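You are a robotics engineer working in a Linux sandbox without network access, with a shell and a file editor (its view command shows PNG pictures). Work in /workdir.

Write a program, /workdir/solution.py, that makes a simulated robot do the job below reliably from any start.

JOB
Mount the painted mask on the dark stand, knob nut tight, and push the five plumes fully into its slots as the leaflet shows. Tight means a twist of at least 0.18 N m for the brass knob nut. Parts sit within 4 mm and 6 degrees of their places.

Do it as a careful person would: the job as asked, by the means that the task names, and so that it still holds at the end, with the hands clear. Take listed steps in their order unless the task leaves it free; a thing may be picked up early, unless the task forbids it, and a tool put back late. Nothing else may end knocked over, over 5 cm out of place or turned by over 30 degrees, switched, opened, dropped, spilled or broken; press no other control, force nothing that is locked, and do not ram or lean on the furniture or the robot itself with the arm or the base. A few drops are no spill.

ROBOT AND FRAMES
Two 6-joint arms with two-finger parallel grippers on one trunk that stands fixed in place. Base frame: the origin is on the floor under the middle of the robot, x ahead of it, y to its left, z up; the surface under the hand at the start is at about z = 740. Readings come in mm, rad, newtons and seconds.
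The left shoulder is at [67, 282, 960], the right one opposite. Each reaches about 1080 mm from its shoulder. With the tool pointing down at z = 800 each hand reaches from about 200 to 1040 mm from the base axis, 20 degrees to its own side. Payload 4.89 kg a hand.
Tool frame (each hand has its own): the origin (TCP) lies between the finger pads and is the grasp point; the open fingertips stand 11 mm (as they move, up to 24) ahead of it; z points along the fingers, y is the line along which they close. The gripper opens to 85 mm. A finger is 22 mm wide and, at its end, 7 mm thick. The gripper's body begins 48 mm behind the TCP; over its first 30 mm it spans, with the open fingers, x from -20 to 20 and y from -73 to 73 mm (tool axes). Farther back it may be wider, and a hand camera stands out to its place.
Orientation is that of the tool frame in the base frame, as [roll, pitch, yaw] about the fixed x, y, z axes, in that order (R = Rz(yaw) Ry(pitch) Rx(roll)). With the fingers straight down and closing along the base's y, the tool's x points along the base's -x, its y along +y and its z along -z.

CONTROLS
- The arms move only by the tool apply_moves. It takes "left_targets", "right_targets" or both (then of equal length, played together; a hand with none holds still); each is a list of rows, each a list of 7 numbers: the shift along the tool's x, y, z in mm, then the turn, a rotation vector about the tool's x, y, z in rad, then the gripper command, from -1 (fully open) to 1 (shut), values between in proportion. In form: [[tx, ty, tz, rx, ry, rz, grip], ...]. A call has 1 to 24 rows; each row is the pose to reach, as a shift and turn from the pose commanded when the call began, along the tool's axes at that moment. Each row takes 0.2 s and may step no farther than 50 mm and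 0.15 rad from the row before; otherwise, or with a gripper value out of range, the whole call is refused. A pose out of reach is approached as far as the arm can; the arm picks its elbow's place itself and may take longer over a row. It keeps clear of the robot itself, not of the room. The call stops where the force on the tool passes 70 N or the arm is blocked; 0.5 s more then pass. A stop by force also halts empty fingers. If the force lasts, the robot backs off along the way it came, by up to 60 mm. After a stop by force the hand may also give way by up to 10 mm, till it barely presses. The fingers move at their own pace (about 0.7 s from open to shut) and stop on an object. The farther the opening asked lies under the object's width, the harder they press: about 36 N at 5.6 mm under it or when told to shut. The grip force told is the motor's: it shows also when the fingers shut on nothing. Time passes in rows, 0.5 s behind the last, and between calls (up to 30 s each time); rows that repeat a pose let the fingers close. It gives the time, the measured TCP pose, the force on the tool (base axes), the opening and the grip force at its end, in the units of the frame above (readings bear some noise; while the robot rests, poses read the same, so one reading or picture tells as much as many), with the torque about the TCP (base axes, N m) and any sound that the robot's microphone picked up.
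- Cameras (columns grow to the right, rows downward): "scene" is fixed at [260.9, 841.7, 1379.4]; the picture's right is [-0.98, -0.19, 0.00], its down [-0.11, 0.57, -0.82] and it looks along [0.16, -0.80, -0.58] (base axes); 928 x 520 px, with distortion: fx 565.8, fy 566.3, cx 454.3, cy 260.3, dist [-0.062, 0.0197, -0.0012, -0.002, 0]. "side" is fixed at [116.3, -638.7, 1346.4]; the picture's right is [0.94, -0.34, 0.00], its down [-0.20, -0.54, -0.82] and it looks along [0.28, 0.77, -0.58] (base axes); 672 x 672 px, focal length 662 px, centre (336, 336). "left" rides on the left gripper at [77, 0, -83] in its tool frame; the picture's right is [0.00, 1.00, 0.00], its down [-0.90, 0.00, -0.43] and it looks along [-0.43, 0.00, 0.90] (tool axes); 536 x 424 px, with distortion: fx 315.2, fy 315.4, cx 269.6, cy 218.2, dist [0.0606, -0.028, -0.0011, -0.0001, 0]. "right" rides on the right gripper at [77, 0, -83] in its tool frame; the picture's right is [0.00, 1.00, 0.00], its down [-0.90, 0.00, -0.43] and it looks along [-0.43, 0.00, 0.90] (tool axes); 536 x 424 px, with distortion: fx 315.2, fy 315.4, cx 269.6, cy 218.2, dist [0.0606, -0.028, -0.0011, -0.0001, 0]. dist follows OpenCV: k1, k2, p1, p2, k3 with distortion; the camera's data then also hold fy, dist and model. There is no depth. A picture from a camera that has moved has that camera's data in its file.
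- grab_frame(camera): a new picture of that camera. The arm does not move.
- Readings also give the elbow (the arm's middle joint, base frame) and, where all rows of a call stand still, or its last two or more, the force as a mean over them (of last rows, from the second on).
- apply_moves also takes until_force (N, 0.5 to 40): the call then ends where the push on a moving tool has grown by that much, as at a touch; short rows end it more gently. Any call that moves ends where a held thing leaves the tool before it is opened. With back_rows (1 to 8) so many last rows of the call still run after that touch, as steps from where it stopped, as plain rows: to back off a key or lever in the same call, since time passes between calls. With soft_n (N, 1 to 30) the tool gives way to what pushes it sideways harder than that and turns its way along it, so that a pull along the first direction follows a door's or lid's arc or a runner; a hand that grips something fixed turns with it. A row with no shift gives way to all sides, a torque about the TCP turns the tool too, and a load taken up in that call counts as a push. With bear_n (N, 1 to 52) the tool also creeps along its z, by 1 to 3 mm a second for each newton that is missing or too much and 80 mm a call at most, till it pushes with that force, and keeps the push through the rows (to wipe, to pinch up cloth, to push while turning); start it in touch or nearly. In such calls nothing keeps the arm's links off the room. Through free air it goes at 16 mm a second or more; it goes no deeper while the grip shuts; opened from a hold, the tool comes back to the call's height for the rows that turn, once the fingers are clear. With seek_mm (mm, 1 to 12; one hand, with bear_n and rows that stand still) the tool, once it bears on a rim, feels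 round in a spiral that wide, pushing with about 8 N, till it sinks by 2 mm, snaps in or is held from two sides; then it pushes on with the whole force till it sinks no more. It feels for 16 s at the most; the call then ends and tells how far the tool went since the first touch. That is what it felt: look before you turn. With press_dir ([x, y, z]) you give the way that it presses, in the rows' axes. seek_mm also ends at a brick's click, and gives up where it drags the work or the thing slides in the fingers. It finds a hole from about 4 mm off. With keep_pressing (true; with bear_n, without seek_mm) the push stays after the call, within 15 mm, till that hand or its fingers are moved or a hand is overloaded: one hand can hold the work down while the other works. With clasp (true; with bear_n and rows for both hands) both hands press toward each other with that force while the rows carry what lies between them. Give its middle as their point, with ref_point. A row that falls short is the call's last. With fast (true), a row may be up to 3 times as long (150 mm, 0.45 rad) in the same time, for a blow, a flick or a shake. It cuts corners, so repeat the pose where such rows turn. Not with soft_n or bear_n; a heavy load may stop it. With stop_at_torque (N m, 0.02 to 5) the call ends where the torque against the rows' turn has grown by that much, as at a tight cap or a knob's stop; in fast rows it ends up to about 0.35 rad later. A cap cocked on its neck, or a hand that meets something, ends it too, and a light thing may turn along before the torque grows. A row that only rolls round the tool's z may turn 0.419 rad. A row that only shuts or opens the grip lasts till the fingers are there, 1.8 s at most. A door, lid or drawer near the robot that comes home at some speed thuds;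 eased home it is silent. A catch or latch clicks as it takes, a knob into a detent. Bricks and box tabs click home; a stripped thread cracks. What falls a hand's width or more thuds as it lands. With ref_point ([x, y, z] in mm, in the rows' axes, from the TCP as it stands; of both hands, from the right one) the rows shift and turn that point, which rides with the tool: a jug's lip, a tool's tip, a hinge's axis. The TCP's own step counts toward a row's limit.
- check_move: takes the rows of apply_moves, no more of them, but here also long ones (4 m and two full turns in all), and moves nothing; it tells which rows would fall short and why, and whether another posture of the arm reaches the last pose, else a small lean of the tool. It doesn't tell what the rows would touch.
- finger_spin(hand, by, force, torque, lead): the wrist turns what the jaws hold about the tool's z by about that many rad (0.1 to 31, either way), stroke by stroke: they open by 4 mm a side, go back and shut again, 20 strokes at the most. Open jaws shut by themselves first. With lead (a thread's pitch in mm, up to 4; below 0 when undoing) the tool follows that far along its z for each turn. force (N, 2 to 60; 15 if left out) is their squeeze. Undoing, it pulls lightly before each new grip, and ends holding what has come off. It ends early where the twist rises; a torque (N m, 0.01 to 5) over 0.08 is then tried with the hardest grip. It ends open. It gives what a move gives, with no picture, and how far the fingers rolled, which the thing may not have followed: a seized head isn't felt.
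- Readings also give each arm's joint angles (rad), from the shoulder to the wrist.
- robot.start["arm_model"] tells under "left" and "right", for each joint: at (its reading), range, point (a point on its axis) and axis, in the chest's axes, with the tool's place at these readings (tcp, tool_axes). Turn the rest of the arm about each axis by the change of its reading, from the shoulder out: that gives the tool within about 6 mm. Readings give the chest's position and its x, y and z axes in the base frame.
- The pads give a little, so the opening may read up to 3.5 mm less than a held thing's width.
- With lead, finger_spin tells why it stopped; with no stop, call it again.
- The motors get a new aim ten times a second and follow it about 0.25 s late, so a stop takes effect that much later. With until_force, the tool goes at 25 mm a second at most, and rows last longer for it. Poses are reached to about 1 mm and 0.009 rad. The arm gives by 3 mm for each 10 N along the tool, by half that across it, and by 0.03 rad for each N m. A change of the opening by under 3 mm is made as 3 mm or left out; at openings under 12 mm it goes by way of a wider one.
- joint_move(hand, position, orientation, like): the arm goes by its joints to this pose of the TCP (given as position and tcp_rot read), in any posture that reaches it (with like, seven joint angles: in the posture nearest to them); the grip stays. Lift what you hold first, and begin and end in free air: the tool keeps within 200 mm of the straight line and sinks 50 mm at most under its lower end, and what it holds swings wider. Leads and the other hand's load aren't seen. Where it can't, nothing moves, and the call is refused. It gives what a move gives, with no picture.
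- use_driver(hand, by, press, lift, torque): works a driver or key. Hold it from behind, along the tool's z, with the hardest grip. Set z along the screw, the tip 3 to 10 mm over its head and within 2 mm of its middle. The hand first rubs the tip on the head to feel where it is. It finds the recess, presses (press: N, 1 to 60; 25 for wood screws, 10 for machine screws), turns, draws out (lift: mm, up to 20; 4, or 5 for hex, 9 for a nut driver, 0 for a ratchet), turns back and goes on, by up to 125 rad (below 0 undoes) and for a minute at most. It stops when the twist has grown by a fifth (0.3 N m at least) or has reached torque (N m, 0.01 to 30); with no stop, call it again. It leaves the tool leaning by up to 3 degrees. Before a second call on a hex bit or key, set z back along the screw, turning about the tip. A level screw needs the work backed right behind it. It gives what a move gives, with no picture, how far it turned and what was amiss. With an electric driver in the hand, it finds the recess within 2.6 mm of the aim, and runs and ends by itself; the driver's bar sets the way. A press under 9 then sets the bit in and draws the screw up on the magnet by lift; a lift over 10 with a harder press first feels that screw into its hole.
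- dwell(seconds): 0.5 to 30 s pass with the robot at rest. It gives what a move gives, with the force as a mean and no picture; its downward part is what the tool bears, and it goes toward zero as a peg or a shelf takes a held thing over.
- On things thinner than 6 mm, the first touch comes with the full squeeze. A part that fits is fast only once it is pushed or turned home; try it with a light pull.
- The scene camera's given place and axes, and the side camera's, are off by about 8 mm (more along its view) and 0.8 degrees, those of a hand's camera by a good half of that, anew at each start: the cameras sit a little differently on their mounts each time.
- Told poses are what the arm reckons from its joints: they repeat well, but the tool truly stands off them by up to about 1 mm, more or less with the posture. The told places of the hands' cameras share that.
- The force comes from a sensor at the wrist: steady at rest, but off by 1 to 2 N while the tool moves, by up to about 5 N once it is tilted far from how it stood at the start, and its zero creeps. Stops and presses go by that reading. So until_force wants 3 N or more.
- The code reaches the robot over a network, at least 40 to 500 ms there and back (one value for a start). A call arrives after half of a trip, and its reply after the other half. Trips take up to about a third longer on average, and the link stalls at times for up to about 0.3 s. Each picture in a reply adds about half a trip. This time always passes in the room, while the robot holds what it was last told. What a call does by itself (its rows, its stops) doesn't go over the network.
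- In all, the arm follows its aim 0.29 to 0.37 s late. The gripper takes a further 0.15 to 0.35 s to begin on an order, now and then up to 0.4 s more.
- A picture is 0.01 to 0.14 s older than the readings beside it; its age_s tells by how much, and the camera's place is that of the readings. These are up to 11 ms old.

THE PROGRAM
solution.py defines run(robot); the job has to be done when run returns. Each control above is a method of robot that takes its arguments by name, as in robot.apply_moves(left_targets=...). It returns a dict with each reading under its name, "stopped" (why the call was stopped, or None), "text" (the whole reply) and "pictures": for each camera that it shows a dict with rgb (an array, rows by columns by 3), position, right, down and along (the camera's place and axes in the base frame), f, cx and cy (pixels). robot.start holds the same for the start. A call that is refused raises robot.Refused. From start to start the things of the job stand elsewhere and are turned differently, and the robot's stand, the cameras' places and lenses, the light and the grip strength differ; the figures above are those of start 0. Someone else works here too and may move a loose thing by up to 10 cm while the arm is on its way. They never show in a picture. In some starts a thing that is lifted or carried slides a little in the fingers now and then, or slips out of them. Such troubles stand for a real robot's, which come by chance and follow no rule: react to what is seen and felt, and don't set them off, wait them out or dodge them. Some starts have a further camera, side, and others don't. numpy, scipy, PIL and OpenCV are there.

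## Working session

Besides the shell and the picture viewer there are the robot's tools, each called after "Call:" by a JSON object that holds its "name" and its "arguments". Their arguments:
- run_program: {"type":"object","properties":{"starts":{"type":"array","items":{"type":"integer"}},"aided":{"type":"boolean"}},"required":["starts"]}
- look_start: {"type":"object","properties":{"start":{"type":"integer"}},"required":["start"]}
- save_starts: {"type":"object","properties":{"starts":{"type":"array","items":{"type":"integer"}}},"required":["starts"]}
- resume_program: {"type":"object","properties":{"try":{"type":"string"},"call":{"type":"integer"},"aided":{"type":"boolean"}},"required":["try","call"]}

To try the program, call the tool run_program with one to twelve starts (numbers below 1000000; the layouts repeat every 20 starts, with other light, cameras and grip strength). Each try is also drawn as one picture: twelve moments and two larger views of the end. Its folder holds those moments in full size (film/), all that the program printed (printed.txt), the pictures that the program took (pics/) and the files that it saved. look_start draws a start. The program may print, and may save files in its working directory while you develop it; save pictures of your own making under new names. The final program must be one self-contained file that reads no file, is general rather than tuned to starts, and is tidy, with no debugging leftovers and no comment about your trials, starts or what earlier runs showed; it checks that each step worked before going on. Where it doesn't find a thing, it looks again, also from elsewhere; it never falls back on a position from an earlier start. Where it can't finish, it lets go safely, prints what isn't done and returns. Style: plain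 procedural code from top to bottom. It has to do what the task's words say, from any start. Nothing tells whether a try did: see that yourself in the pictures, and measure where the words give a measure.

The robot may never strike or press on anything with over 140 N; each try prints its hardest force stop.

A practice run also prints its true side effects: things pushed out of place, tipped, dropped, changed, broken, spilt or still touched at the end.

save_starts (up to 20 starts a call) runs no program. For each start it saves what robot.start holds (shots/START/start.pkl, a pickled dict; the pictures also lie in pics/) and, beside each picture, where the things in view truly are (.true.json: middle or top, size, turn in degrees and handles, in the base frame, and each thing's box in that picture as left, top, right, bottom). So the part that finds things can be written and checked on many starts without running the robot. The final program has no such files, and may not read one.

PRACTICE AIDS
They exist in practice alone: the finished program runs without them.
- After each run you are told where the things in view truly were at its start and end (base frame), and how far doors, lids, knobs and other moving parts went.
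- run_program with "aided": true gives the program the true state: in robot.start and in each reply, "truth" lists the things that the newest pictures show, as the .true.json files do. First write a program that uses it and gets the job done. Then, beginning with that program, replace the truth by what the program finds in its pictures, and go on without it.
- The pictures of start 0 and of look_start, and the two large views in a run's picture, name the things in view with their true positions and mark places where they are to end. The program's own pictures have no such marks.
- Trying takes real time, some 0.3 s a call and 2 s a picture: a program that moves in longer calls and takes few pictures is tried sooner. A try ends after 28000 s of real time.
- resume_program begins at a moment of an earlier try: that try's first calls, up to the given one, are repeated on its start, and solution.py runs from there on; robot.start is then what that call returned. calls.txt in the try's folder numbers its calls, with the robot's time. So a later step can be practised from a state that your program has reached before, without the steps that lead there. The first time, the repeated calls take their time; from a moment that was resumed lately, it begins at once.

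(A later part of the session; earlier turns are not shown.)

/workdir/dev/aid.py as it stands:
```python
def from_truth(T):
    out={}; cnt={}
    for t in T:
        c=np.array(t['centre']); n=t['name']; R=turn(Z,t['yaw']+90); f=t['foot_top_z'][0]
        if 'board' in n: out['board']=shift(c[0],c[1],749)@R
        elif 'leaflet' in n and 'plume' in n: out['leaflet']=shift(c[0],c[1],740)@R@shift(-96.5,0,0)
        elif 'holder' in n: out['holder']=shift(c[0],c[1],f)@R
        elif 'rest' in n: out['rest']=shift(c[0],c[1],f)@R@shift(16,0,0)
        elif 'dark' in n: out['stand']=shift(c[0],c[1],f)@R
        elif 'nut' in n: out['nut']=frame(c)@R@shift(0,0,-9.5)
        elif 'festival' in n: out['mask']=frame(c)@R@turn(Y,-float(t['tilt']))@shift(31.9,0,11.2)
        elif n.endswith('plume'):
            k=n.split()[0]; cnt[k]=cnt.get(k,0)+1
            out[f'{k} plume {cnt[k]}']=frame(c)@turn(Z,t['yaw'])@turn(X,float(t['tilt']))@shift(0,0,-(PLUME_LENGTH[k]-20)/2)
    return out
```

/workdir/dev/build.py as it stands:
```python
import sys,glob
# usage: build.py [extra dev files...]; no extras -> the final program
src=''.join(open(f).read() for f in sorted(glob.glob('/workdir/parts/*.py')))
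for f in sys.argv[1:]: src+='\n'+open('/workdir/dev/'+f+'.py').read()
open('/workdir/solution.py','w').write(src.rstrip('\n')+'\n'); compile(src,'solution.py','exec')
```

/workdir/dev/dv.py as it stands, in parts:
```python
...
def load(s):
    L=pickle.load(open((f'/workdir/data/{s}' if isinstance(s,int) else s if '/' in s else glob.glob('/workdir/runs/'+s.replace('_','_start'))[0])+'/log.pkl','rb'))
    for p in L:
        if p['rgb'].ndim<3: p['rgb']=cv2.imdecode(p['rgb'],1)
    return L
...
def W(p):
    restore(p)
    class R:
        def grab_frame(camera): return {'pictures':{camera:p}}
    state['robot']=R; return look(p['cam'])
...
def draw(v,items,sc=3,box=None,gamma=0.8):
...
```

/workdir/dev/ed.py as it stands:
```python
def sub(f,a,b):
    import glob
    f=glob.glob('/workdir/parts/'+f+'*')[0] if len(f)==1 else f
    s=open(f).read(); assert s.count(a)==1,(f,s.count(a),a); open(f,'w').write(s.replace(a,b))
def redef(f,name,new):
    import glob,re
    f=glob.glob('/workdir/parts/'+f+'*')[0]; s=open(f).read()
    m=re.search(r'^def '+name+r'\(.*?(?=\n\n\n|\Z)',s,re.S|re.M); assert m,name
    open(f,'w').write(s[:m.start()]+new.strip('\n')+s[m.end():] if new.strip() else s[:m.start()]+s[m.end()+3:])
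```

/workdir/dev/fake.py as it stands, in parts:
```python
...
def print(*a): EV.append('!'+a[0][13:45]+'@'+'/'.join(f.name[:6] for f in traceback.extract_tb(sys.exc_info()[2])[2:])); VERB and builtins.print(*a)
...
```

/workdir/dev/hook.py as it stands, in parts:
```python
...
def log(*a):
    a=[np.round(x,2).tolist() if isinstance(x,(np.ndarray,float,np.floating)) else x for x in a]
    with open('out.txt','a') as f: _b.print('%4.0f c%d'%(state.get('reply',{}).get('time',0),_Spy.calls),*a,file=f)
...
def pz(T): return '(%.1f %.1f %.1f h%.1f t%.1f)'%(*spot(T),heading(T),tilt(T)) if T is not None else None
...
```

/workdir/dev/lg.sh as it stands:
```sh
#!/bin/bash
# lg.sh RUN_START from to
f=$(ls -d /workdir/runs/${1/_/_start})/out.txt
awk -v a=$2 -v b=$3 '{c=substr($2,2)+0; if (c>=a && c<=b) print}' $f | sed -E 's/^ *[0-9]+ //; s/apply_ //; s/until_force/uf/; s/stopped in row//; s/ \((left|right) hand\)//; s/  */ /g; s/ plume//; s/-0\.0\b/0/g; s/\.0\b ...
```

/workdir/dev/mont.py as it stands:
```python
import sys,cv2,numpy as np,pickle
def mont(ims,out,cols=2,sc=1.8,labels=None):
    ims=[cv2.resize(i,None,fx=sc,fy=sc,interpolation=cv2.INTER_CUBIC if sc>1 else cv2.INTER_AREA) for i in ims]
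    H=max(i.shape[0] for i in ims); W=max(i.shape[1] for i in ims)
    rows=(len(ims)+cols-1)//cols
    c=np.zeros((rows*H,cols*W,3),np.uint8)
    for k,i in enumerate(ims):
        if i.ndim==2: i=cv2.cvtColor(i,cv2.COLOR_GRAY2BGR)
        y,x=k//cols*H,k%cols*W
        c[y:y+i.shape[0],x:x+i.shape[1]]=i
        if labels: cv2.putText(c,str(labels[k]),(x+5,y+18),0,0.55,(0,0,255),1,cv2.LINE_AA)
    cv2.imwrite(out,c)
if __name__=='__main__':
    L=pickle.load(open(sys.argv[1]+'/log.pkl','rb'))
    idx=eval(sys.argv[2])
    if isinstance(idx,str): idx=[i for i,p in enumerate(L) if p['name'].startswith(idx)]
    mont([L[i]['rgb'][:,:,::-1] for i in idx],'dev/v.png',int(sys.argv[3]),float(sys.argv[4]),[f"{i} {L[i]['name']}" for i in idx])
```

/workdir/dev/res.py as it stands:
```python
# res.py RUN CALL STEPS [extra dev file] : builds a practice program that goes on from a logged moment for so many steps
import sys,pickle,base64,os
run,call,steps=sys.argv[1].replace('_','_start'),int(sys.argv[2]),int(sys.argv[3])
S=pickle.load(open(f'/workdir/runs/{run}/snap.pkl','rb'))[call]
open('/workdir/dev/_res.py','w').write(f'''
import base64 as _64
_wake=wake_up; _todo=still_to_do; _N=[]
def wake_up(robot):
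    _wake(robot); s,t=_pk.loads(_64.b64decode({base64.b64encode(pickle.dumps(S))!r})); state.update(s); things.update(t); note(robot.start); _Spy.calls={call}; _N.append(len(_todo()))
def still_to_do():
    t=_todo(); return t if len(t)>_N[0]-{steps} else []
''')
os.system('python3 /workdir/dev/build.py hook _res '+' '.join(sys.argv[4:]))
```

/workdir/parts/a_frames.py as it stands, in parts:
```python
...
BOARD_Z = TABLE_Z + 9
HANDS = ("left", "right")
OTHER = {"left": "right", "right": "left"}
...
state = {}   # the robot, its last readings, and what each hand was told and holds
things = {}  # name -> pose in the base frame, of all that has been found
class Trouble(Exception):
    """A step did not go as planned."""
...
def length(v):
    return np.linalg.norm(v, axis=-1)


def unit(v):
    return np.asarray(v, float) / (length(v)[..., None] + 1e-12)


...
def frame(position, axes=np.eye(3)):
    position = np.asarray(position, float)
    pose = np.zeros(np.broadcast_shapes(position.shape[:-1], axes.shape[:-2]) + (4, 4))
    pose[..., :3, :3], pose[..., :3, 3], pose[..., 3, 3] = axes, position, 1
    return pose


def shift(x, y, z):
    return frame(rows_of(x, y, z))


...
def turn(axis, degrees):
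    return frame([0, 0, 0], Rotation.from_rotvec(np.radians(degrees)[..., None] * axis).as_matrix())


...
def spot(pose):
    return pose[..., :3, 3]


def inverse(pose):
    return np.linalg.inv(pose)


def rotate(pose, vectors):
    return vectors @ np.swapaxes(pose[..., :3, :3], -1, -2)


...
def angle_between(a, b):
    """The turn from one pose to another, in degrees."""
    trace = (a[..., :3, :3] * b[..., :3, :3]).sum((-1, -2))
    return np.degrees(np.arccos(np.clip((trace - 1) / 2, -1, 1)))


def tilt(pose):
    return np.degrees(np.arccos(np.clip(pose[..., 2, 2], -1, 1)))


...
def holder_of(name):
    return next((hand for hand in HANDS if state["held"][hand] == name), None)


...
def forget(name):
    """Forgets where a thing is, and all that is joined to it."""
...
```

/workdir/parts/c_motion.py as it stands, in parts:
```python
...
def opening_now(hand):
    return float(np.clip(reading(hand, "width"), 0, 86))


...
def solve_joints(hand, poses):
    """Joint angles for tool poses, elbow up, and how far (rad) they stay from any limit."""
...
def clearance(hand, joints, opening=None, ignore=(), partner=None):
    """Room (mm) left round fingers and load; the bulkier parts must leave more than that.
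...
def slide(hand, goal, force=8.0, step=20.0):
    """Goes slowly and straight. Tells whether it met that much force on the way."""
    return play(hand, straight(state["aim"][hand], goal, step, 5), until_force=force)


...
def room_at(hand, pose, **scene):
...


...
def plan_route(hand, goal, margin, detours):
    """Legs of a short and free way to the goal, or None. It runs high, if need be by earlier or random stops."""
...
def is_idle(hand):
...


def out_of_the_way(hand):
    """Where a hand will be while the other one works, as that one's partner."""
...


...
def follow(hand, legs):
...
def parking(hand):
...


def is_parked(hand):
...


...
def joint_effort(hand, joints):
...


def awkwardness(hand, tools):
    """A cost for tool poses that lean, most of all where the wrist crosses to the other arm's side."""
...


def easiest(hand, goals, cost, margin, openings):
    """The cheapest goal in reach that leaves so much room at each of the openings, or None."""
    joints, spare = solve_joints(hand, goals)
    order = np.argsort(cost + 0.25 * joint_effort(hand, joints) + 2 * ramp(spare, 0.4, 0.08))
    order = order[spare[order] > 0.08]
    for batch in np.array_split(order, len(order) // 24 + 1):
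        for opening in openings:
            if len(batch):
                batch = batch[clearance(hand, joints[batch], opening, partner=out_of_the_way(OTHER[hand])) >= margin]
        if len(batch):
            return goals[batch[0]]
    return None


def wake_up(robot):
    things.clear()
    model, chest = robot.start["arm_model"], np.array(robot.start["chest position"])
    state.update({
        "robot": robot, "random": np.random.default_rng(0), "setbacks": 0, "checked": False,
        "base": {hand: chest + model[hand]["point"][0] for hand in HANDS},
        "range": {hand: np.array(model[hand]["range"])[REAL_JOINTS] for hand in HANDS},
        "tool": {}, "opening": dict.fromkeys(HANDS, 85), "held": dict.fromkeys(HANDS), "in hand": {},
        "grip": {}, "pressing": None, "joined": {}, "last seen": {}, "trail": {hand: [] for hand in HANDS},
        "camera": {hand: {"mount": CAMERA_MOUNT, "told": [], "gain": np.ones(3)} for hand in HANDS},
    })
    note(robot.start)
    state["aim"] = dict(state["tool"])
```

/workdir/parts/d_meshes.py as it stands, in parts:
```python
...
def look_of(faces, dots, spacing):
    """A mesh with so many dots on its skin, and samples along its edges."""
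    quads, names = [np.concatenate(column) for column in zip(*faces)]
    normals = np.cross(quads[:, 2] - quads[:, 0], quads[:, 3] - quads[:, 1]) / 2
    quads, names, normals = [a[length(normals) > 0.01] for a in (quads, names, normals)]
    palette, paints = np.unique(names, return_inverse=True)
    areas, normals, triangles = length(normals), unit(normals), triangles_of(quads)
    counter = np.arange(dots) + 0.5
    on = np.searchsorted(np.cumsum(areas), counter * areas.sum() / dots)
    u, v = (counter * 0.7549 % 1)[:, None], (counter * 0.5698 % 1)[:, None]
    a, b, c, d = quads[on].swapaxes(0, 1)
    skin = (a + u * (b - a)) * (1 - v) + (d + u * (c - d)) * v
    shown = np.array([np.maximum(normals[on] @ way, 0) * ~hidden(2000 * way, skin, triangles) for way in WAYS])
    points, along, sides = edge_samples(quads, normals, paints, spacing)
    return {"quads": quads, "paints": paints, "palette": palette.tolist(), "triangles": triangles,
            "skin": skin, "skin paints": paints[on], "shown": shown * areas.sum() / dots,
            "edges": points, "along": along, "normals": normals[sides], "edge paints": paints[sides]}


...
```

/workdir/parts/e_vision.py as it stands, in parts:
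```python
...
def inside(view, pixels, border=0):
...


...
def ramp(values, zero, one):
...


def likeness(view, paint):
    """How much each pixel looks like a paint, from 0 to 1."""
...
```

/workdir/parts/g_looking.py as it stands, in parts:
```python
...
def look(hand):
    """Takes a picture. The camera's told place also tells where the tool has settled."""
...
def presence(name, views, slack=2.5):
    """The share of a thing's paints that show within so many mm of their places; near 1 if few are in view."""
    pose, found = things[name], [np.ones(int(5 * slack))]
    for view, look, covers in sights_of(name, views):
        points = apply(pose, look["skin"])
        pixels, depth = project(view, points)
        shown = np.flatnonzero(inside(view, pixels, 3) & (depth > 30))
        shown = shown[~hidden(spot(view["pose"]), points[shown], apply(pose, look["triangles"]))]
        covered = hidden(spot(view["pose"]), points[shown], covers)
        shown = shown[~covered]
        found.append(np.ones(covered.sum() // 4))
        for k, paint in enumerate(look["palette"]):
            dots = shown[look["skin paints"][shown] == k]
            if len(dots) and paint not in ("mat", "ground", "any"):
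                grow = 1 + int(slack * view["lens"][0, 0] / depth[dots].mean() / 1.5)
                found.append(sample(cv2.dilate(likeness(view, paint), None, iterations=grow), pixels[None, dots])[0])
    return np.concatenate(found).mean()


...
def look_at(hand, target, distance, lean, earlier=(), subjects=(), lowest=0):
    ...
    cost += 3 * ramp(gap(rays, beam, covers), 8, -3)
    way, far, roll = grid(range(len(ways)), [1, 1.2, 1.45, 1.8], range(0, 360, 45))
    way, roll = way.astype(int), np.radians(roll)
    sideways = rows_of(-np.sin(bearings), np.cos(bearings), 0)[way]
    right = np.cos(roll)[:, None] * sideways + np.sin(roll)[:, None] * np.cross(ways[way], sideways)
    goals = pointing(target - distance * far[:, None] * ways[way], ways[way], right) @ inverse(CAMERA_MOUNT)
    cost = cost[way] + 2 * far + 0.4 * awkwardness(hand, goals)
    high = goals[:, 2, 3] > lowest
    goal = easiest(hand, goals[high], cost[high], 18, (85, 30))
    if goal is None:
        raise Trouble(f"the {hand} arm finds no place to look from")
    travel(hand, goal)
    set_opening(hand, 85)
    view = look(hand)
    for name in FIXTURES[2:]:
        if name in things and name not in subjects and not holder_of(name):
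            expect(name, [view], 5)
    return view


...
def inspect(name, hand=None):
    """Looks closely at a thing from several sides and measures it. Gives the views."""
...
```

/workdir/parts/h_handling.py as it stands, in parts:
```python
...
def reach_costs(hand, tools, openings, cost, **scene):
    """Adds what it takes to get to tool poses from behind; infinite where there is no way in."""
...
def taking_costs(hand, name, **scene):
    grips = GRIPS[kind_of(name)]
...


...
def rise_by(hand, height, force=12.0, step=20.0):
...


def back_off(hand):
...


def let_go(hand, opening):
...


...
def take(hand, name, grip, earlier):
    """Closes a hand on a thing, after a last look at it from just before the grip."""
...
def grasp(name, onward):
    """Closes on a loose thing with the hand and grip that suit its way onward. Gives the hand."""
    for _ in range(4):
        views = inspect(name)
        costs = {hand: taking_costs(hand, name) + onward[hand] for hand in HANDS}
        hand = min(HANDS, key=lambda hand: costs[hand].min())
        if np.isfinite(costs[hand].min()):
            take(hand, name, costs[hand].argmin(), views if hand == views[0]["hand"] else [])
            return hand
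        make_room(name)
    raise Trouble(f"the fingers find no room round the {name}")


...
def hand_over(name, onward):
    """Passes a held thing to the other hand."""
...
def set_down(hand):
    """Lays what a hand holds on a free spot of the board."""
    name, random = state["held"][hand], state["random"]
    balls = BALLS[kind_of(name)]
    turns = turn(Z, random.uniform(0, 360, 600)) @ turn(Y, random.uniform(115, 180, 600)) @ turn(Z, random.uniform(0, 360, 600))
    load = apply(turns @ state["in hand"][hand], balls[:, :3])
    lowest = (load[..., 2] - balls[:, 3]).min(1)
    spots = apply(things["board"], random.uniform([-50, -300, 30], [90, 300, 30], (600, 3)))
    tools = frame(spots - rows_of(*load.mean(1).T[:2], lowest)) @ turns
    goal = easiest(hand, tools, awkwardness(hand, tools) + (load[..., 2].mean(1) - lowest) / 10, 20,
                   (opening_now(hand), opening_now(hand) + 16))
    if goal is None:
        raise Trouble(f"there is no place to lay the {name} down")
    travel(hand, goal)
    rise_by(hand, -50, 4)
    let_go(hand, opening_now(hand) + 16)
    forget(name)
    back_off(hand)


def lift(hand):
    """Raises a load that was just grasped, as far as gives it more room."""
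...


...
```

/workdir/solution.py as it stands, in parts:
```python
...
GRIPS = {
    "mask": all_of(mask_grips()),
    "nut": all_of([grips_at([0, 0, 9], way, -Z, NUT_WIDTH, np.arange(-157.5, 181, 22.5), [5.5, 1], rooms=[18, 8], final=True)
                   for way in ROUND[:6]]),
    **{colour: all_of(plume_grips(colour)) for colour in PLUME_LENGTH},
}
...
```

```bash
cd /workdir && export OMP_NUM_THREADS=1 OPENBLAS_NUM_THREADS=1 && python3 - <<'E'
exec(open('dev/ed.py').read())
redef('c','travel','''
def way_to(hand, goal, margin=14.0):
    """Legs of a way through free air, or None. Sends the other arm aside if it is in the way."""
    other = OTHER[hand]
    may_yield = is_idle(other) and not is_parked(other)
    crowded = may_yield and room_at(hand, goal) < min(room_at(hand, goal, partner=[]), margin)
    legs = None if crowded else plan_route(hand, goal, margin, 0)
    if legs is None and may_yield:
        follow(other, plan_route(other, parking(other), margin, 30) or [])
    return legs or plan_route(hand, goal, margin, 30) or plan_route(hand, goal, margin / 3, 60)


def travel(hand, goal):
    legs = way_to(hand, goal)
    if legs is None:
        raise Trouble(f"the {hand} arm finds no free way")
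    follow(hand, legs)
''')
redef('c','easiest','''
def easiest(hand, goals, cost, margin, openings):
    """The cheapest goal in reach that leaves so much room at each of the openings, or None."""
    joints, spare = solve_joints(hand, goals)
    order = np.argsort(cost + 0.25 * joint_effort(hand, joints) + 2 * ramp(spare, 0.4, 0.08))
    order = order[spare[order] > 0.08]
    for batch in np.array_split(order, len(order) // 24 + 1):
        for opening in openings:
            if len(batch):
                batch = batch[clearance(hand, joints[batch], opening, partner=out_of_the_way(OTHER[hand])) >= margin]
        if len(batch):
            return goals[batch[0]]
    return None


def travel_to_any(hand, goals, cost, margin, openings):
    """Goes to the easiest of the goals that a way leads to. Tells whether there was one."""
    for _ in range(4):
        goal = easiest(hand, goals, cost, margin, openings)
        if goal is None:
            break
        legs = way_to(hand, goal)
        if legs:
            follow(hand, legs)
            return True
        cost = cost + 4 * ramp(length(spot(goals - goal)) + angle_between(goals, goal), 250, 0)
    return False
''')
sub('g','''    goal = easiest(hand, goals[high], cost[high], 18, (85, 30))
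    if goal is None:
        raise Trouble(f"the {hand} arm finds no place to look from")
    travel(hand, goal)
''','''    if not travel_to_any(hand, goals[high], cost[high], 18, (85, 30)):
        raise Trouble(f"the {hand} arm finds no place to look from")
''')
sub('h','''    goal = easiest(hand, tools, awkwardness(hand, tools) + (load[..., 2].mean(1) - lowest) / 10, 20,
                   (opening_now(hand), opening_now(hand) + 16))
    if goal is None:
        raise Trouble(f"there is no place to lay the {name} down")
    travel(hand, goal)
    rise_by(hand, -50, 4)
''','''    cost = awkwardness(hand, tools) + (load[..., 2].mean(1) - lowest) / 10
    if not travel_to_any(hand, tools, cost, 20, (opening_now(hand), opening_now(hand) + 16)):
        raise Trouble(f"there is no place to lay the {name} down")
    rise_by(hand, -50, 4, 2.5)
''')
sub('h','''    for _ in range(4):
        hand = holder_of(name)''','''    for _ in range(5):
        hand = holder_of(name)''')
E
cat > dev/flipnut.py <<'E'
_screw=screw_nut_on; _done=[]
def _lay(rest):
    views=inspect('nut'); G=GRIPS['nut']; hand='left'; c0=taking_costs(hand,'nut'); best=(1e9,)
    for yaw in range(0,360,30):
        goal=frame(np.r_[spot(things['nut'])[:2],BOARD_Z+2])@turn(Z,yaw)@rest
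        c=reach_costs(hand,goal@G['pose'],G['opening'],c0,ignore=['nut'])
        if c.min()<best[0]: best=(c.min(),c.argmin(),goal)
    _,g,goal=best; take(hand,'nut',g,views); lift(hand); T=goal@inverse(state['in hand'][hand])
    travel(hand,shift(0,0,30)@T); slide(hand,T); let_go(hand,44); back_off(hand); log('LAID',pz(things['nut'])); forget('nut')
def screw_nut_on():
    if not _done:
        _done.append(1)
        for rest in [shift(0,0,14)@turn(X,90),shift(0,0,19)@turn(X,180)][:FLIPS]: _lay(rest)
    _screw()
def spin_nut(*a): raise RuntimeError('enough')
E
echo "FLIPS=2" > dev/_f.py; dev/lg.sh 016_65 0 125 | grep =====; python3 dev/res.py 016_65 $(dev/lg.sh 016_65 0 125 | grep "screw_nut" | head -1 | cut -d' ' -f1 | tr -d c) 1 flipnut _f
```

```text
c34 ===== mount_mask ()
c78 ===== screw_nut_on ()
```

Call:
{"name": "resume_program", "arguments": {"try": "016_start65", "call": 78}}

```text
start 65: the program ran to its end; ended at 183 s after 6 calls; force stops 0; side effects: none; picture: runs/017_start65/film.png
truly, at the start (base frame, mm): dark mask stand middle [449.0, 108.0, 821.0], turned 22.0 degrees; painted festival mask middle [459.0, 350.0, 818.0], turned -91.0 degrees; yellow plume middle [297.0, 151.0, 750.0], turned 65.0 degrees; pink plume middle [352.0, -131.0, 753.0], turned -134.0 degrees; purple plume middle [301.0, 3.0, 750.0], turned 45.0 degrees; pink plume middle [375.0, -255.0, 752.0], turned 6.0 degrees; yellow plume middle [322.0, -43.0, 754.0], turned -152.0 degrees; brass knob nut middle [405.0, 227.0, 758.0], turned 71.0 degrees; pale mask rest middle [474.0, 349.0, 801.0], turned -91.0 degrees; plume holder middle [441.0, -140.0, 762.0], turned -91.0 degrees; plume leaflet middle [766.0, 90.0, 873.0], turned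 -95.0 degrees; plume project board middle [456.0, 115.0, 744.0], turned -91.0 degrees
truly, at the end (base frame, mm): dark mask stand middle [449.0, 108.0, 821.0], turned 22.0 degrees; painted festival mask middle [420.0, 96.0, 849.0], turned -68.0 degrees; yellow plume middle [297.0, 151.0, 750.0], turned 65.0 degrees; pink plume middle [352.0, -131.0, 753.0], turned -134.0 degrees; purple plume middle [301.0, 3.0, 750.0], turned 45.0 degrees; pink plume middle [375.0, -255.0, 752.0], turned 6.0 degrees; yellow plume middle [322.0, -43.0, 754.0], turned -152.0 degrees; brass knob nut middle [405.0, 227.0, 758.0], turned 71.0 degrees; pale mask rest middle [475.0, 350.0, 801.0], turned -91.0 degrees; plume project board middle [456.0, 115.0, 744.0], turned -91.0 degrees; plume leaflet middle [766.0, 90.0, 873.0], turned -95.0 degrees; plume holder middle [441.0, -140.0, 762.0], turned -91.0 degrees
CRASH k (expected 3, got 1)
```

```bash
cd /workdir && dev/lg.sh 017_65 0 900
```

```text
c78 ===== screw_nut_on ()
c84 measure nut l0l1 (404.5 226.5 748.4 h0 t1.5) [-0.9 -3.3 -3.7 r -14.1 4 -47.2] f0.41 p1.00
c84 Traceback (most recent call last):
 File "solution.py" line 2105 in run
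 try: _run(_Spy(robot))
 ~~~~^^^^^^^^^^^^^
 File "solution.py" line 2039 in run
 if succeeds(find) and succeeds(*still_to_do()[0][1:]):
 ~~~~~~~~^^^^^^^^^^^^^^^^^^^^^^^
 File "solution.py" line 2082 in w
 r=f(*a**k)
 File "solution.py" line 2017 in succeeds
 action(*details)
 ~~~~~~^^^^^^^^^^
 File "solution.py" line 2131 in screw_nut_on
 for rest in [shift(0014)@turn(X90)shift(0019)@turn(X180)][:FLIPS]: _lay(rest)
 ~~~~^^^^^^
 File "solution.py" line 2126 in _lay
 _ggoal=best; take(hand'nut'gviews); lift(hand); T=goal@inverse(state['in hand'][hand])
 ^^^^^^^^
ValueError: not enough values to unpack (expected 3 got 1)

c84 END real 10 cpu 12 pictures 2
```

```bash
cd /workdir && cat > dev/flipnut.py <<'E'
_screw=screw_nut_on; _done=[]
def _lay(rest):
    G=GRIPS['nut']
    if not holder_of('nut'): lift(grasp('nut',dict.fromkeys(HANDS,0)))
    c=(180-tilt(rest@G['pose']))/3; hand_over('nut',dict.fromkeys(HANDS,c))
def screw_nut_on():
    if not _done:
        _done.append(1); p=spot(things['nut'])[:2].copy()
        for rest in [shift(0,0,14)@turn(X,90),shift(0,0,19)@turn(X,180)][:FLIPS]: _lay(rest)
        hand=holder_of('nut'); T=frame(np.r_[p+[150,-250],BOARD_Z+32])@turn(Z,np.arange(0,360,20))@rest@inverse(state['in hand'][hand])
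        assert travel_to_any(hand,T,awkwardness(hand,T),10,(28,44)); rise_by(hand,-31,4); let_go(hand,44); back_off(hand); log('LAID',pz(things['nut'])); forget('nut')
    _screw()
def spin_nut(*a): raise RuntimeError('enough')
E
python3 dev/res.py 016_65 78 1 flipnut _f
```

```text
(no output)
```

Call:
{"name": "resume_program", "arguments": {"try": "016_start65", "call": 78}}

```text
start 65: the program ran to its end; ended at 243 s after 35 calls; force stops 0; side effects: pl knob is still touched; picture: runs/018_start65/film.png
truly, at the start (base frame, mm): dark mask stand middle [449.0, 108.0, 821.0], turned 22.0 degrees; painted festival mask middle [459.0, 350.0, 818.0], turned -91.0 degrees; yellow plume middle [297.0, 151.0, 750.0], turned 65.0 degrees; pink plume middle [352.0, -131.0, 753.0], turned -134.0 degrees; purple plume middle [301.0, 3.0, 750.0], turned 45.0 degrees; pink plume middle [375.0, -255.0, 752.0], turned 6.0 degrees; yellow plume middle [322.0, -43.0, 754.0], turned -152.0 degrees; brass knob nut middle [405.0, 227.0, 758.0], turned 71.0 degrees; pale mask rest middle [474.0, 349.0, 801.0], turned -91.0 degrees; plume holder middle [441.0, -140.0, 762.0], turned -91.0 degrees; plume leaflet middle [766.0, 90.0, 873.0], turned -95.0 degrees; plume project board middle [456.0, 115.0, 744.0], turned -91.0 degrees
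truly, at the end (base frame, mm): dark mask stand middle [449.0, 108.0, 821.0], turned 22.0 degrees; painted festival mask middle [420.0, 96.0, 849.0], turned -68.0 degrees; yellow plume middle [297.0, 151.0, 750.0], turned 65.0 degrees; pink plume middle [352.0, -131.0, 753.0], turned -134.0 degrees; purple plume middle [301.0, 3.0, 750.0], turned 45.0 degrees; pink plume middle [375.0, -255.0, 752.0], turned 6.0 degrees; yellow plume middle [322.0, -43.0, 754.0], turned -152.0 degrees; brass knob nut middle [483.0, -144.0, 922.0], turned -117.0 degrees; plume holder middle [441.0, -140.0, 762.0], turned -91.0 degrees; plume project board middle [456.0, 115.0, 744.0], turned -91.0 degrees; plume leaflet middle [766.0, 90.0, 873.0], turned -95.0 degrees
CRASH ^^^^^^^
  File "solution.py", line 2129, in screw_nut_on
    assert travel_to_any(hand,T,awkwardness(hand,T),10,(28,44)); rise_by(hand,-31,4); let_go(hand,44); back_off(hand); log('LAID',pz(things['nut'])); forget('nut')
           ~~~~~~~~~~~~~^^^^^^^^^^^^^^^^^^^^^^^^^^^^^^^^^^^^^^^
AssertionError
```

```bash
cd /workdir && dev/lg.sh 018_65 0 900
```

```text
c78 ===== screw_nut_on ()
c84 measure nut l0l1 (404.6 226.7 748.3 h0 t1.3) [-0.8 -3.3 -3.8 r -13.6 3.7 -47.2] f0.42 p1.00
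c89 took left nut grip 196 cost 1.5 w 28.1 27.9 F [-0.3 -0.3 1.1] tool (413.2 230.8 778.3 h-150.1 t156.1) [0.4 -0.6 0.1 r -0.6 -0.1 -0.1] f0.43
c100 load nut l3r4 [0.3 0.2 0.8 r 0.7 -1.9 0] f0.38 p0.99
c104 took right nut grip 616 cost 2.2 w 28.1 28 F [-0.7 1.3 0.5] tool (422.2 -187.6 958.5 h67.4 t112.8) [0.3 0.8 1.1 r 0.8 -2.2 0] f0.38
c109 load nut l5r6 [0.7 -1.2 -0.2 r -1.6 -0.1 0] f0.46 p1.00
c113 took left nut grip 192 cost 0.4 w 28.1 28.4 F [-1.5 -1.6 -2.1] tool (472 -132.3 931 h52.9 t119.8) [0.3 -1.3 -0.3 r -1.4 0.1 -0.2] f0.46
c113 Traceback (most recent call last):
 File "solution.py" line 2105 in run
 try: _run(_Spy(robot))
 ~~~~^^^^^^^^^^^^^
 File "solution.py" line 2039 in run
 if succeeds(find) and succeeds(*still_to_do()[0][1:]):
 ~~~~~~~~^^^^^^^^^^^^^^^^^^^^^^^
 File "solution.py" line 2082 in w
 r=f(*a**k)
 File "solution.py" line 2017 in succeeds
 action(*details)
 ~~~~~~^^^^^^^^^^
 File "solution.py" line 2129 in screw_nut_on
 assert travel_to_any(handTawkwardness(handT)10(2844)); rise_by(hand-314); let_go(hand44); back_off(hand); log('LAID'pz(things['nut'])); forget('nut')
 ~~~~~~~~~~~~~^^^^^^^^^^^^^^^^^^^^^^^^^^^^^^^^^^^^^^^
AssertionError

c113 END real 74 cpu 14 pictures 7
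```

```bash
cd /workdir && sed -i 's/\[:FLIPS\]/[FLIPS-1:FLIPS]/' dev/flipnut.py && python3 dev/res.py 016_65 78 1 flipnut _f
```

```text
(no output)
```

Call:
{"name": "resume_program", "arguments": {"try": "016_start65", "call": 78}}

```text
start 65: the program ran to its end; ended at 419 s after 109 calls; force stops 0; side effects: pl stand is still touched; picture: runs/019_start65/film.png
truly, at the start (base frame, mm): dark mask stand middle [449.0, 108.0, 821.0], turned 22.0 degrees; painted festival mask middle [459.0, 350.0, 818.0], turned -91.0 degrees; yellow plume middle [297.0, 151.0, 750.0], turned 65.0 degrees; pink plume middle [352.0, -131.0, 753.0], turned -134.0 degrees; purple plume middle [301.0, 3.0, 750.0], turned 45.0 degrees; pink plume middle [375.0, -255.0, 752.0], turned 6.0 degrees; yellow plume middle [322.0, -43.0, 754.0], turned -152.0 degrees; brass knob nut middle [405.0, 227.0, 758.0], turned 71.0 degrees; pale mask rest middle [474.0, 349.0, 801.0], turned -91.0 degrees; plume holder middle [441.0, -140.0, 762.0], turned -91.0 degrees; plume leaflet middle [766.0, 90.0, 873.0], turned -95.0 degrees; plume project board middle [456.0, 115.0, 744.0], turned -91.0 degrees
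truly, at the end (base frame, mm): dark mask stand middle [449.0, 108.0, 821.0], turned 22.0 degrees; painted festival mask middle [420.0, 96.0, 849.0], turned -68.0 degrees; yellow plume middle [297.0, 151.0, 750.0], turned 65.0 degrees; pink plume middle [352.0, -131.0, 753.0], turned -134.0 degrees; purple plume middle [301.0, 3.0, 750.0], turned 45.0 degrees; pink plume middle [375.0, -255.0, 752.0], turned 6.0 degrees; yellow plume middle [322.0, -43.0, 754.0], turned -152.0 degrees; brass knob nut middle [449.0, 108.0, 896.0], turned -17.0 degrees; plume project board middle [456.0, 115.0, 744.0], turned -91.0 degrees; plume holder middle [441.0, -140.0, 762.0], turned -91.0 degrees; plume leaflet middle [766.0, 90.0, 873.0], turned -95.0 degrees; pale mask rest middle [475.0, 350.0, 801.0], turned -91.0 degrees
CRASH 
RuntimeError: enough
```

```bash
cd /workdir && dev/lg.sh 019_65 100 900 | grep -v "^ "
```

```text
c100 load nut l3r4 [0.7 -0.3 0.5 r -0.9 -3.5 0] f0.42 p0.99
c104 took right nut grip 633 cost 3 w 28.1 27.5 F [0.3 1.7 -0.1] tool (514.2 -190.7 918.9 h-134.6 t75.9) [0.7 0.4 0.8 r -0.4 -3.5 0] f0.42
c112 LAID (552.6 -21.5 768.8 h-159.7 t179.8)
c120 search nut (552.6 -25.8 752.8 h-82.1 t25) q0.93 a1888
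c120 offset nut [46.5 -162.6 -129.3 r -24.9 -14.6 -103]
c127 measure nut r8r9 (552.2 -22 767.6 h0 t179.8) [2.8 -0.8 15.1 r -119.8 -105.8 23.5] f0.48 p1.00
c132 took right nut grip 624 cost 2.6 w 28.1 27.7 F [-1.2 0.4 1.3] tool (548.5 -27.8 775.5 h-119.9 t157.7) [-0.3 -0.3 0.1 r 0.1 -0.2 -0.3] f0.50
c143 load nut l11r12 [0.3 -0.4 -0.5 r -0.7 1 0] f0.47 p1.00
c147 took left nut grip 185 cost 0 w 28.1 27.8 F [-1.5 -1.6 -2] tool (432.7 -58.9 915.6 h-141.2 t107.5) [-0.5 -0.5 -0.9 r -0.6 1.1 0.1] f0.47
c163 measure mask r14r15 (448.6 108.3 861.5 h22.1 t2.3) [0 0.8 -0.6 r 0 0 0.1] f0.42 p0.94
c163 measure stand r14r15 (448.4 108.3 749 h22.1 t0) [0.1 0.8 -1.1 r 0 0 0.1] f0.47 p0.99
c163 load nut r14r15 [0.7 0.5 -0.7 r 0.8 -0.1 0] f0.44 p0.98
c165 * left uf=6 [449 107.7 914.4] F [-0.7 0 0.9] w 28.1 1: touch 
c165 offset nut [0 -0.2 5.4 r 0 -0.1 0]
c173 measure mask l16l17 (448.8 108.3 861.8 h21.8 t2.1) [0.2 0 0.3 r 0.6 0.1 -0.3] f0.32 p0.85
c173 offset nut [-0.1 0.5 4.8 r 0.8 -0.1 0]
c186 * right uf=4 [483 73.1 788.7] F [-1 0.6 0.1] w 0 12: touch 
c186 touched right stand (483 73.1 788.7 h-150.1 t125) dz -4.9
c187 * right bear_n=32 keep_pressing=True [483.2 73 788.6] F [-5.7 -6.8 30.9] w 0 
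c187 Traceback (most recent call last):
c187 END real 238 cpu 33 pictures 19
```

```bash
cd /workdir && echo "FLIPS=1" > dev/_f.py && python3 dev/res.py 016_65 78 1 flipnut _f
```

```text
(no output)
```

Call:
{"name": "resume_program", "arguments": {"try": "016_start65", "call": 78}}

```text
start 65: the program ran to its end; ended at 395 s after 102 calls; force stops 0; side effects: pl stand is still touched; picture: runs/020_start65/film.png
truly, at the start (base frame, mm): dark mask stand middle [449.0, 108.0, 821.0], turned 22.0 degrees; painted festival mask middle [459.0, 350.0, 818.0], turned -91.0 degrees; yellow plume middle [297.0, 151.0, 750.0], turned 65.0 degrees; pink plume middle [352.0, -131.0, 753.0], turned -134.0 degrees; purple plume middle [301.0, 3.0, 750.0], turned 45.0 degrees; pink plume middle [375.0, -255.0, 752.0], turned 6.0 degrees; yellow plume middle [322.0, -43.0, 754.0], turned -152.0 degrees; brass knob nut middle [405.0, 227.0, 758.0], turned 71.0 degrees; pale mask rest middle [474.0, 349.0, 801.0], turned -91.0 degrees; plume holder middle [441.0, -140.0, 762.0], turned -91.0 degrees; plume leaflet middle [766.0, 90.0, 873.0], turned -95.0 degrees; plume project board middle [456.0, 115.0, 744.0], turned -91.0 degrees
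truly, at the end (base frame, mm): dark mask stand middle [449.0, 108.0, 821.0], turned 22.0 degrees; painted festival mask middle [420.0, 96.0, 849.0], turned -68.0 degrees; yellow plume middle [297.0, 151.0, 750.0], turned 65.0 degrees; pink plume middle [352.0, -131.0, 753.0], turned -134.0 degrees; purple plume middle [301.0, 3.0, 750.0], turned 45.0 degrees; pink plume middle [375.0, -255.0, 752.0], turned 6.0 degrees; yellow plume middle [322.0, -43.0, 754.0], turned -152.0 degrees; brass knob nut middle [449.0, 108.0, 896.0], turned -59.0 degrees; plume project board middle [456.0, 115.0, 744.0], turned -91.0 degrees; plume holder middle [441.0, -140.0, 762.0], turned -91.0 degrees; plume leaflet middle [766.0, 90.0, 873.0], turned -95.0 degrees; pale mask rest middle [475.0, 350.0, 801.0], turned -91.0 degrees
CRASH 
RuntimeError: enough
```

```bash
cd /workdir && dev/lg.sh 020_65 100 900 | grep -v "^ "; dev/lg.sh 016_74 570 600
```

```text
c102 load nut l3r4 [1.1 0.4 0.2 r 0.1 -2.2 0] f0.42 p0.99
c106 took right nut grip 616 cost 2.2 w 28.1 27.6 F [0.1 1.2 0.4] tool (468.9 -156.4 903.6 h38.7 t97.5) [1.3 1 0.2 r 0.3 -2.2 0.3] f0.42
c110 * right uf=4 [559.1 -25.3 779.8] F [-1 1.2 1.6] w 28.1 2: touch 
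c112 LAID (552.6 -21.3 768.6 h180 t90)
c120 search nut (539.9 -20.8 755.4 h-92.5 t64.7) q0.73 a1796
c120 offset nut [36.5 -153.2 -126.6 r -54.3 -50.3 -93.7]
c125 measure nut r8r9 (539.9 -21.4 762.7 h-176.2 t89.8) [6.8 0.6 2.6 r 14.9 -24.5 -84.1] f0.43 p1.00
c134 took right nut grip 473 cost 1.5 w 27.7 28.2 F [-0.1 -0.3 -0.3] tool (538.7 -12.2 780.9 h-86.3 t179.9) [0.6 -0.2 0.3 r 0.1 -0.1 0.1] f0.42
c144 load nut l11r12 [-0.1 1 -0.4 r -0.3 -0.2 0] f0.45 p1.00
c148 took left nut grip 56 cost 0 w 27.7 27.2 F [-0.7 -1.3 -0.5] tool (546 -172.3 894.7 h3.6 t129.3) [-0.7 0.5 -0.8 r -0.2 0.2 -0.1] f0.45
c159 measure mask r14r15 (448.7 108 861.5 h22.1 t2.3) [0 0.5 -0.6 r 0 0 0.1] f0.38 p0.88
c159 measure stand r14r15 (448.3 108 748.8 h22.1 t0) [-0.1 0.5 -1.3 r 0 0 0.1] f0.51 p0.98
c159 load nut r14r15 [0 -0.3 -0.5 r 0.3 -0.4 0] f0.44 p0.90
c161 * left uf=6 [448.8 108.4 914.1] F [-0.1 0 0.7] w 27.7 2: touch 
c161 offset nut [-0.3 0.2 5.5 r 0.1 -0.3 -0.1]
c169 measure mask l16l17 (449 108 861.8 h22 t2.1) [0.3 -0.2 0.3 r 0.6 0.1 -0.1] f0.35 p0.91
c169 offset nut [-0.2 0 4.9 r 0.1 0.7 0]
c179 * right uf=4 [483.5 72.8 788.3] F [-0.7 0.9 0.7] w 0 12: touch 
c179 touched right stand (483.5 72.8 788.3 h-149.6 t125) dz -5.4
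c180 * right bear_n=32 keep_pressing=True [483.6 72.7 788.2] F [-5.9 -7 31.9] w 0 
c180 Traceback (most recent call last):
c180 END real 216 cpu 31 pictures 19
c572 measure mask l108l109 (530 64.2 861.4 h-6.7 t0.1) [0.1 0.4 0.5 r 0.1 0 0.2] f0.38 p0.96
c572 offset yellow 1 [-0.4 -0.1 0.5 r 0.9 -0.7 0.4]
c572 confirm yellow 1 l108l109 f0.49
c572 ===== check_whole ()
c582 measure mask l110l111l112 (529.9 63.9 861.4 h-6.8 t0.2) [-0.1 -0.4 0 r -0.1 0 -0.1] f0.39 p0.89
c582 offset nut [-0.4 0.2 -0.6 r 0.3 0.3 0]
c582 confirm nut l110l111l112 f0.43
c582 offset purple [0.2 0.2 0.8 r 0 -0.2 -1.7]
c582 confirm purple l110l111l112 f0.55
c582 offset pink 1 [-0.3 0.1 0.9 r 0.5 -0.7 -1]
c582 confirm pink 1 l110l111l112 f0.56
c582 offset pink 2 [0.3 0.1 0.7 r -0.1 0.8 0.5]
c582 confirm pink 2 l110l111l112 f0.49
c582 offset yellow 1 [-0.4 0 0.9 r 0.5 -0.9 0.7]
c582 confirm yellow 1 l110l111l112 f0.52
c582 lose yellow 2 is not where it was (478.8 33.3 879.3 h84 t43.6) pic 112
c582 !!! Trouble: the yellow 2 is not where it was.
c583 ===== push_plume_in (44 'yellow')
c589 search yellow 2 (480.7 30 878.5 h80.1 t41.3) q0.41 a6080
c589 offset yellow 2 [-2.4 -2.2 2 r -2.8 2.6 -2.2]
c594 measure yellow 2 l116l117 (478.5 33.1 879 h82.1 t43.3) [2.3 2.8 -1.4 r 2.8 -2 1.5] f0.50 p1.00
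c600 took right yellow 2 grip 1 cost 0 w 2.1 15.6 F [-2.3 1.6 -0.7] tool (473.4 -10.7 925 h82.5 t136.4) [-0.2 -0.6 0.4 r -0.4 -0.3 0.3] f0.50
```

```bash
cd /workdir && export OMP_NUM_THREADS=1 && python3 dev/build.py hook; cat > dev/t38.py <<'E'
from dv import *
L=load(sys.argv[1]); ims=[]; n=sys.argv[3]; idx=eval(sys.argv[2])
for i in idx:
    v=W(L[i]); print(i,round(presence(n,[v]),2)); ims.append(draw(v,[(n,things[n],(0,0,255))],1))
for i in idx:
    v=W(L[i]); ims.append(cv2.cvtColor((likeness(v,sys.argv[4])*255).astype(np.uint8),cv2.COLOR_GRAY2BGR))
mont(ims,'dev/v.png',len(idx),1,list(map(str,idx*2)))
E
python3 dev/t38.py 016_74 "[110,111,112]" "yellow plume 2" gold
```

```text
110 1.0
111 1.0
112 0.4
```

View /workdir/dev/v.png

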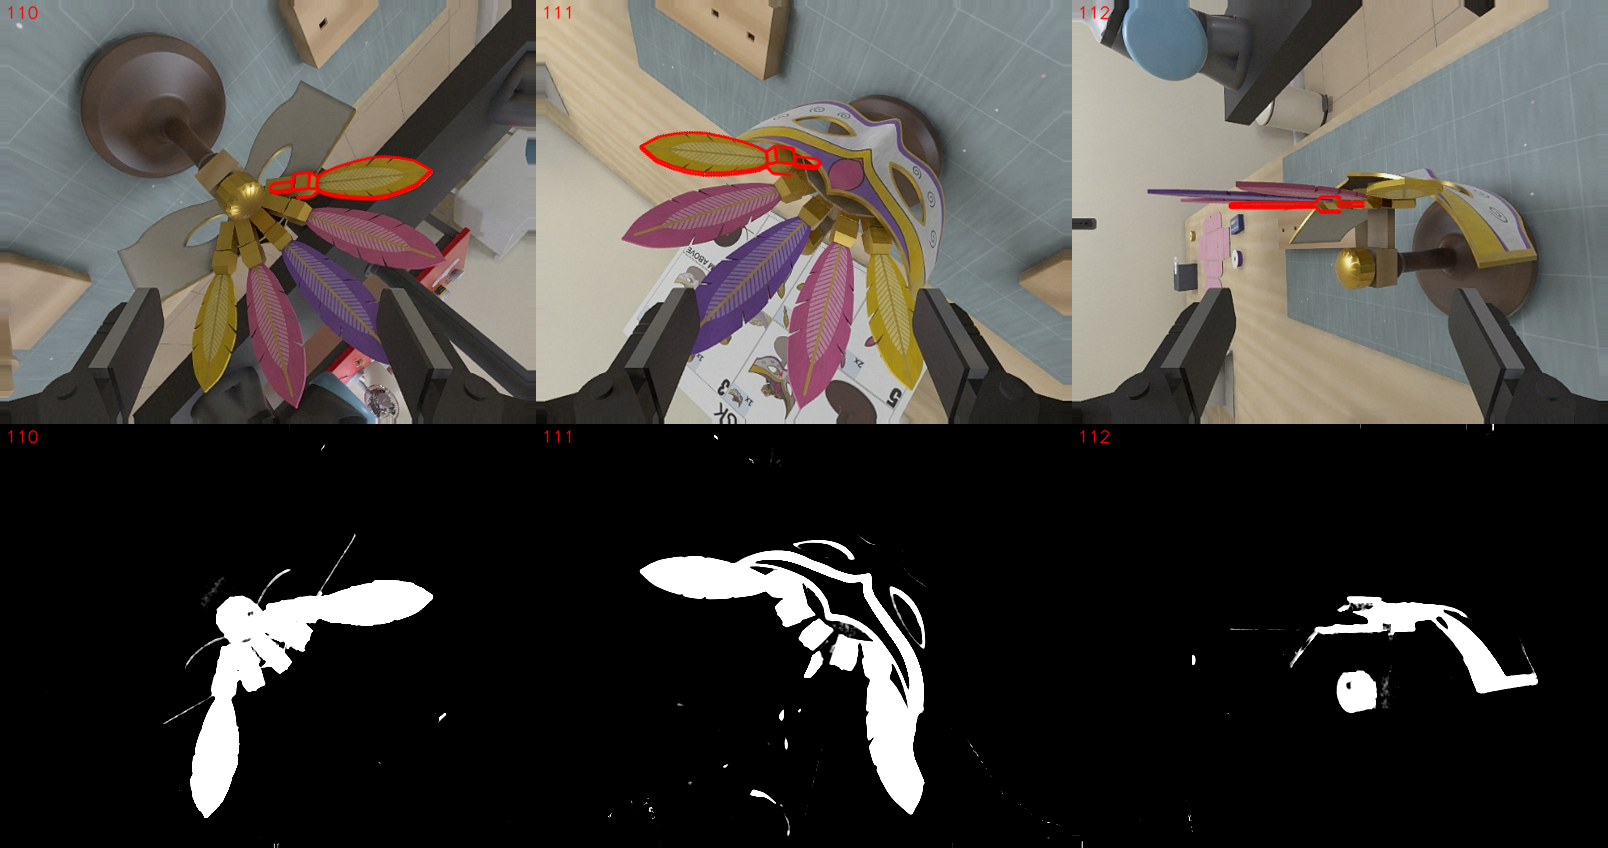

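```bash
cd /workdir && export OMP_NUM_THREADS=1 && python3 - <<'E'
exec(open('dev/ed.py').read())
sub('d','''"skin": skin, "skin paints": paints[on], "shown"''','''"skin": skin, "skin paints": paints[on], "skin normals": normals[on], "shown"''')
sub('g','''        shown = np.flatnonzero(inside(view, pixels, 3) & (depth > 30))
''','''        facing = (rotate(pose, look["skin normals"]) * unit(spot(view["pose"]) - points)).sum(1)
        shown = np.flatnonzero(inside(view, pixels, 3) & (depth > 30) & (facing > 0.12))
''')
E
python3 dev/t38.py 016_74 "[110,111,112]" "yellow plume 2" gold; python3 dev/t38.py 016_74 "[110,111,112]" mask gold;  python3 dev/t38.py 016_74 "[110,111,112]" stand gold; python3 dev/t38.py 013_29 "[35,36]" nut gold
```

```text
110 1.0
111 1.0
112 0.88
110 0.97
111 0.93
112 0.89
110 0.98
111 0.97
112 0.97
35 1.0
36 0.06
```

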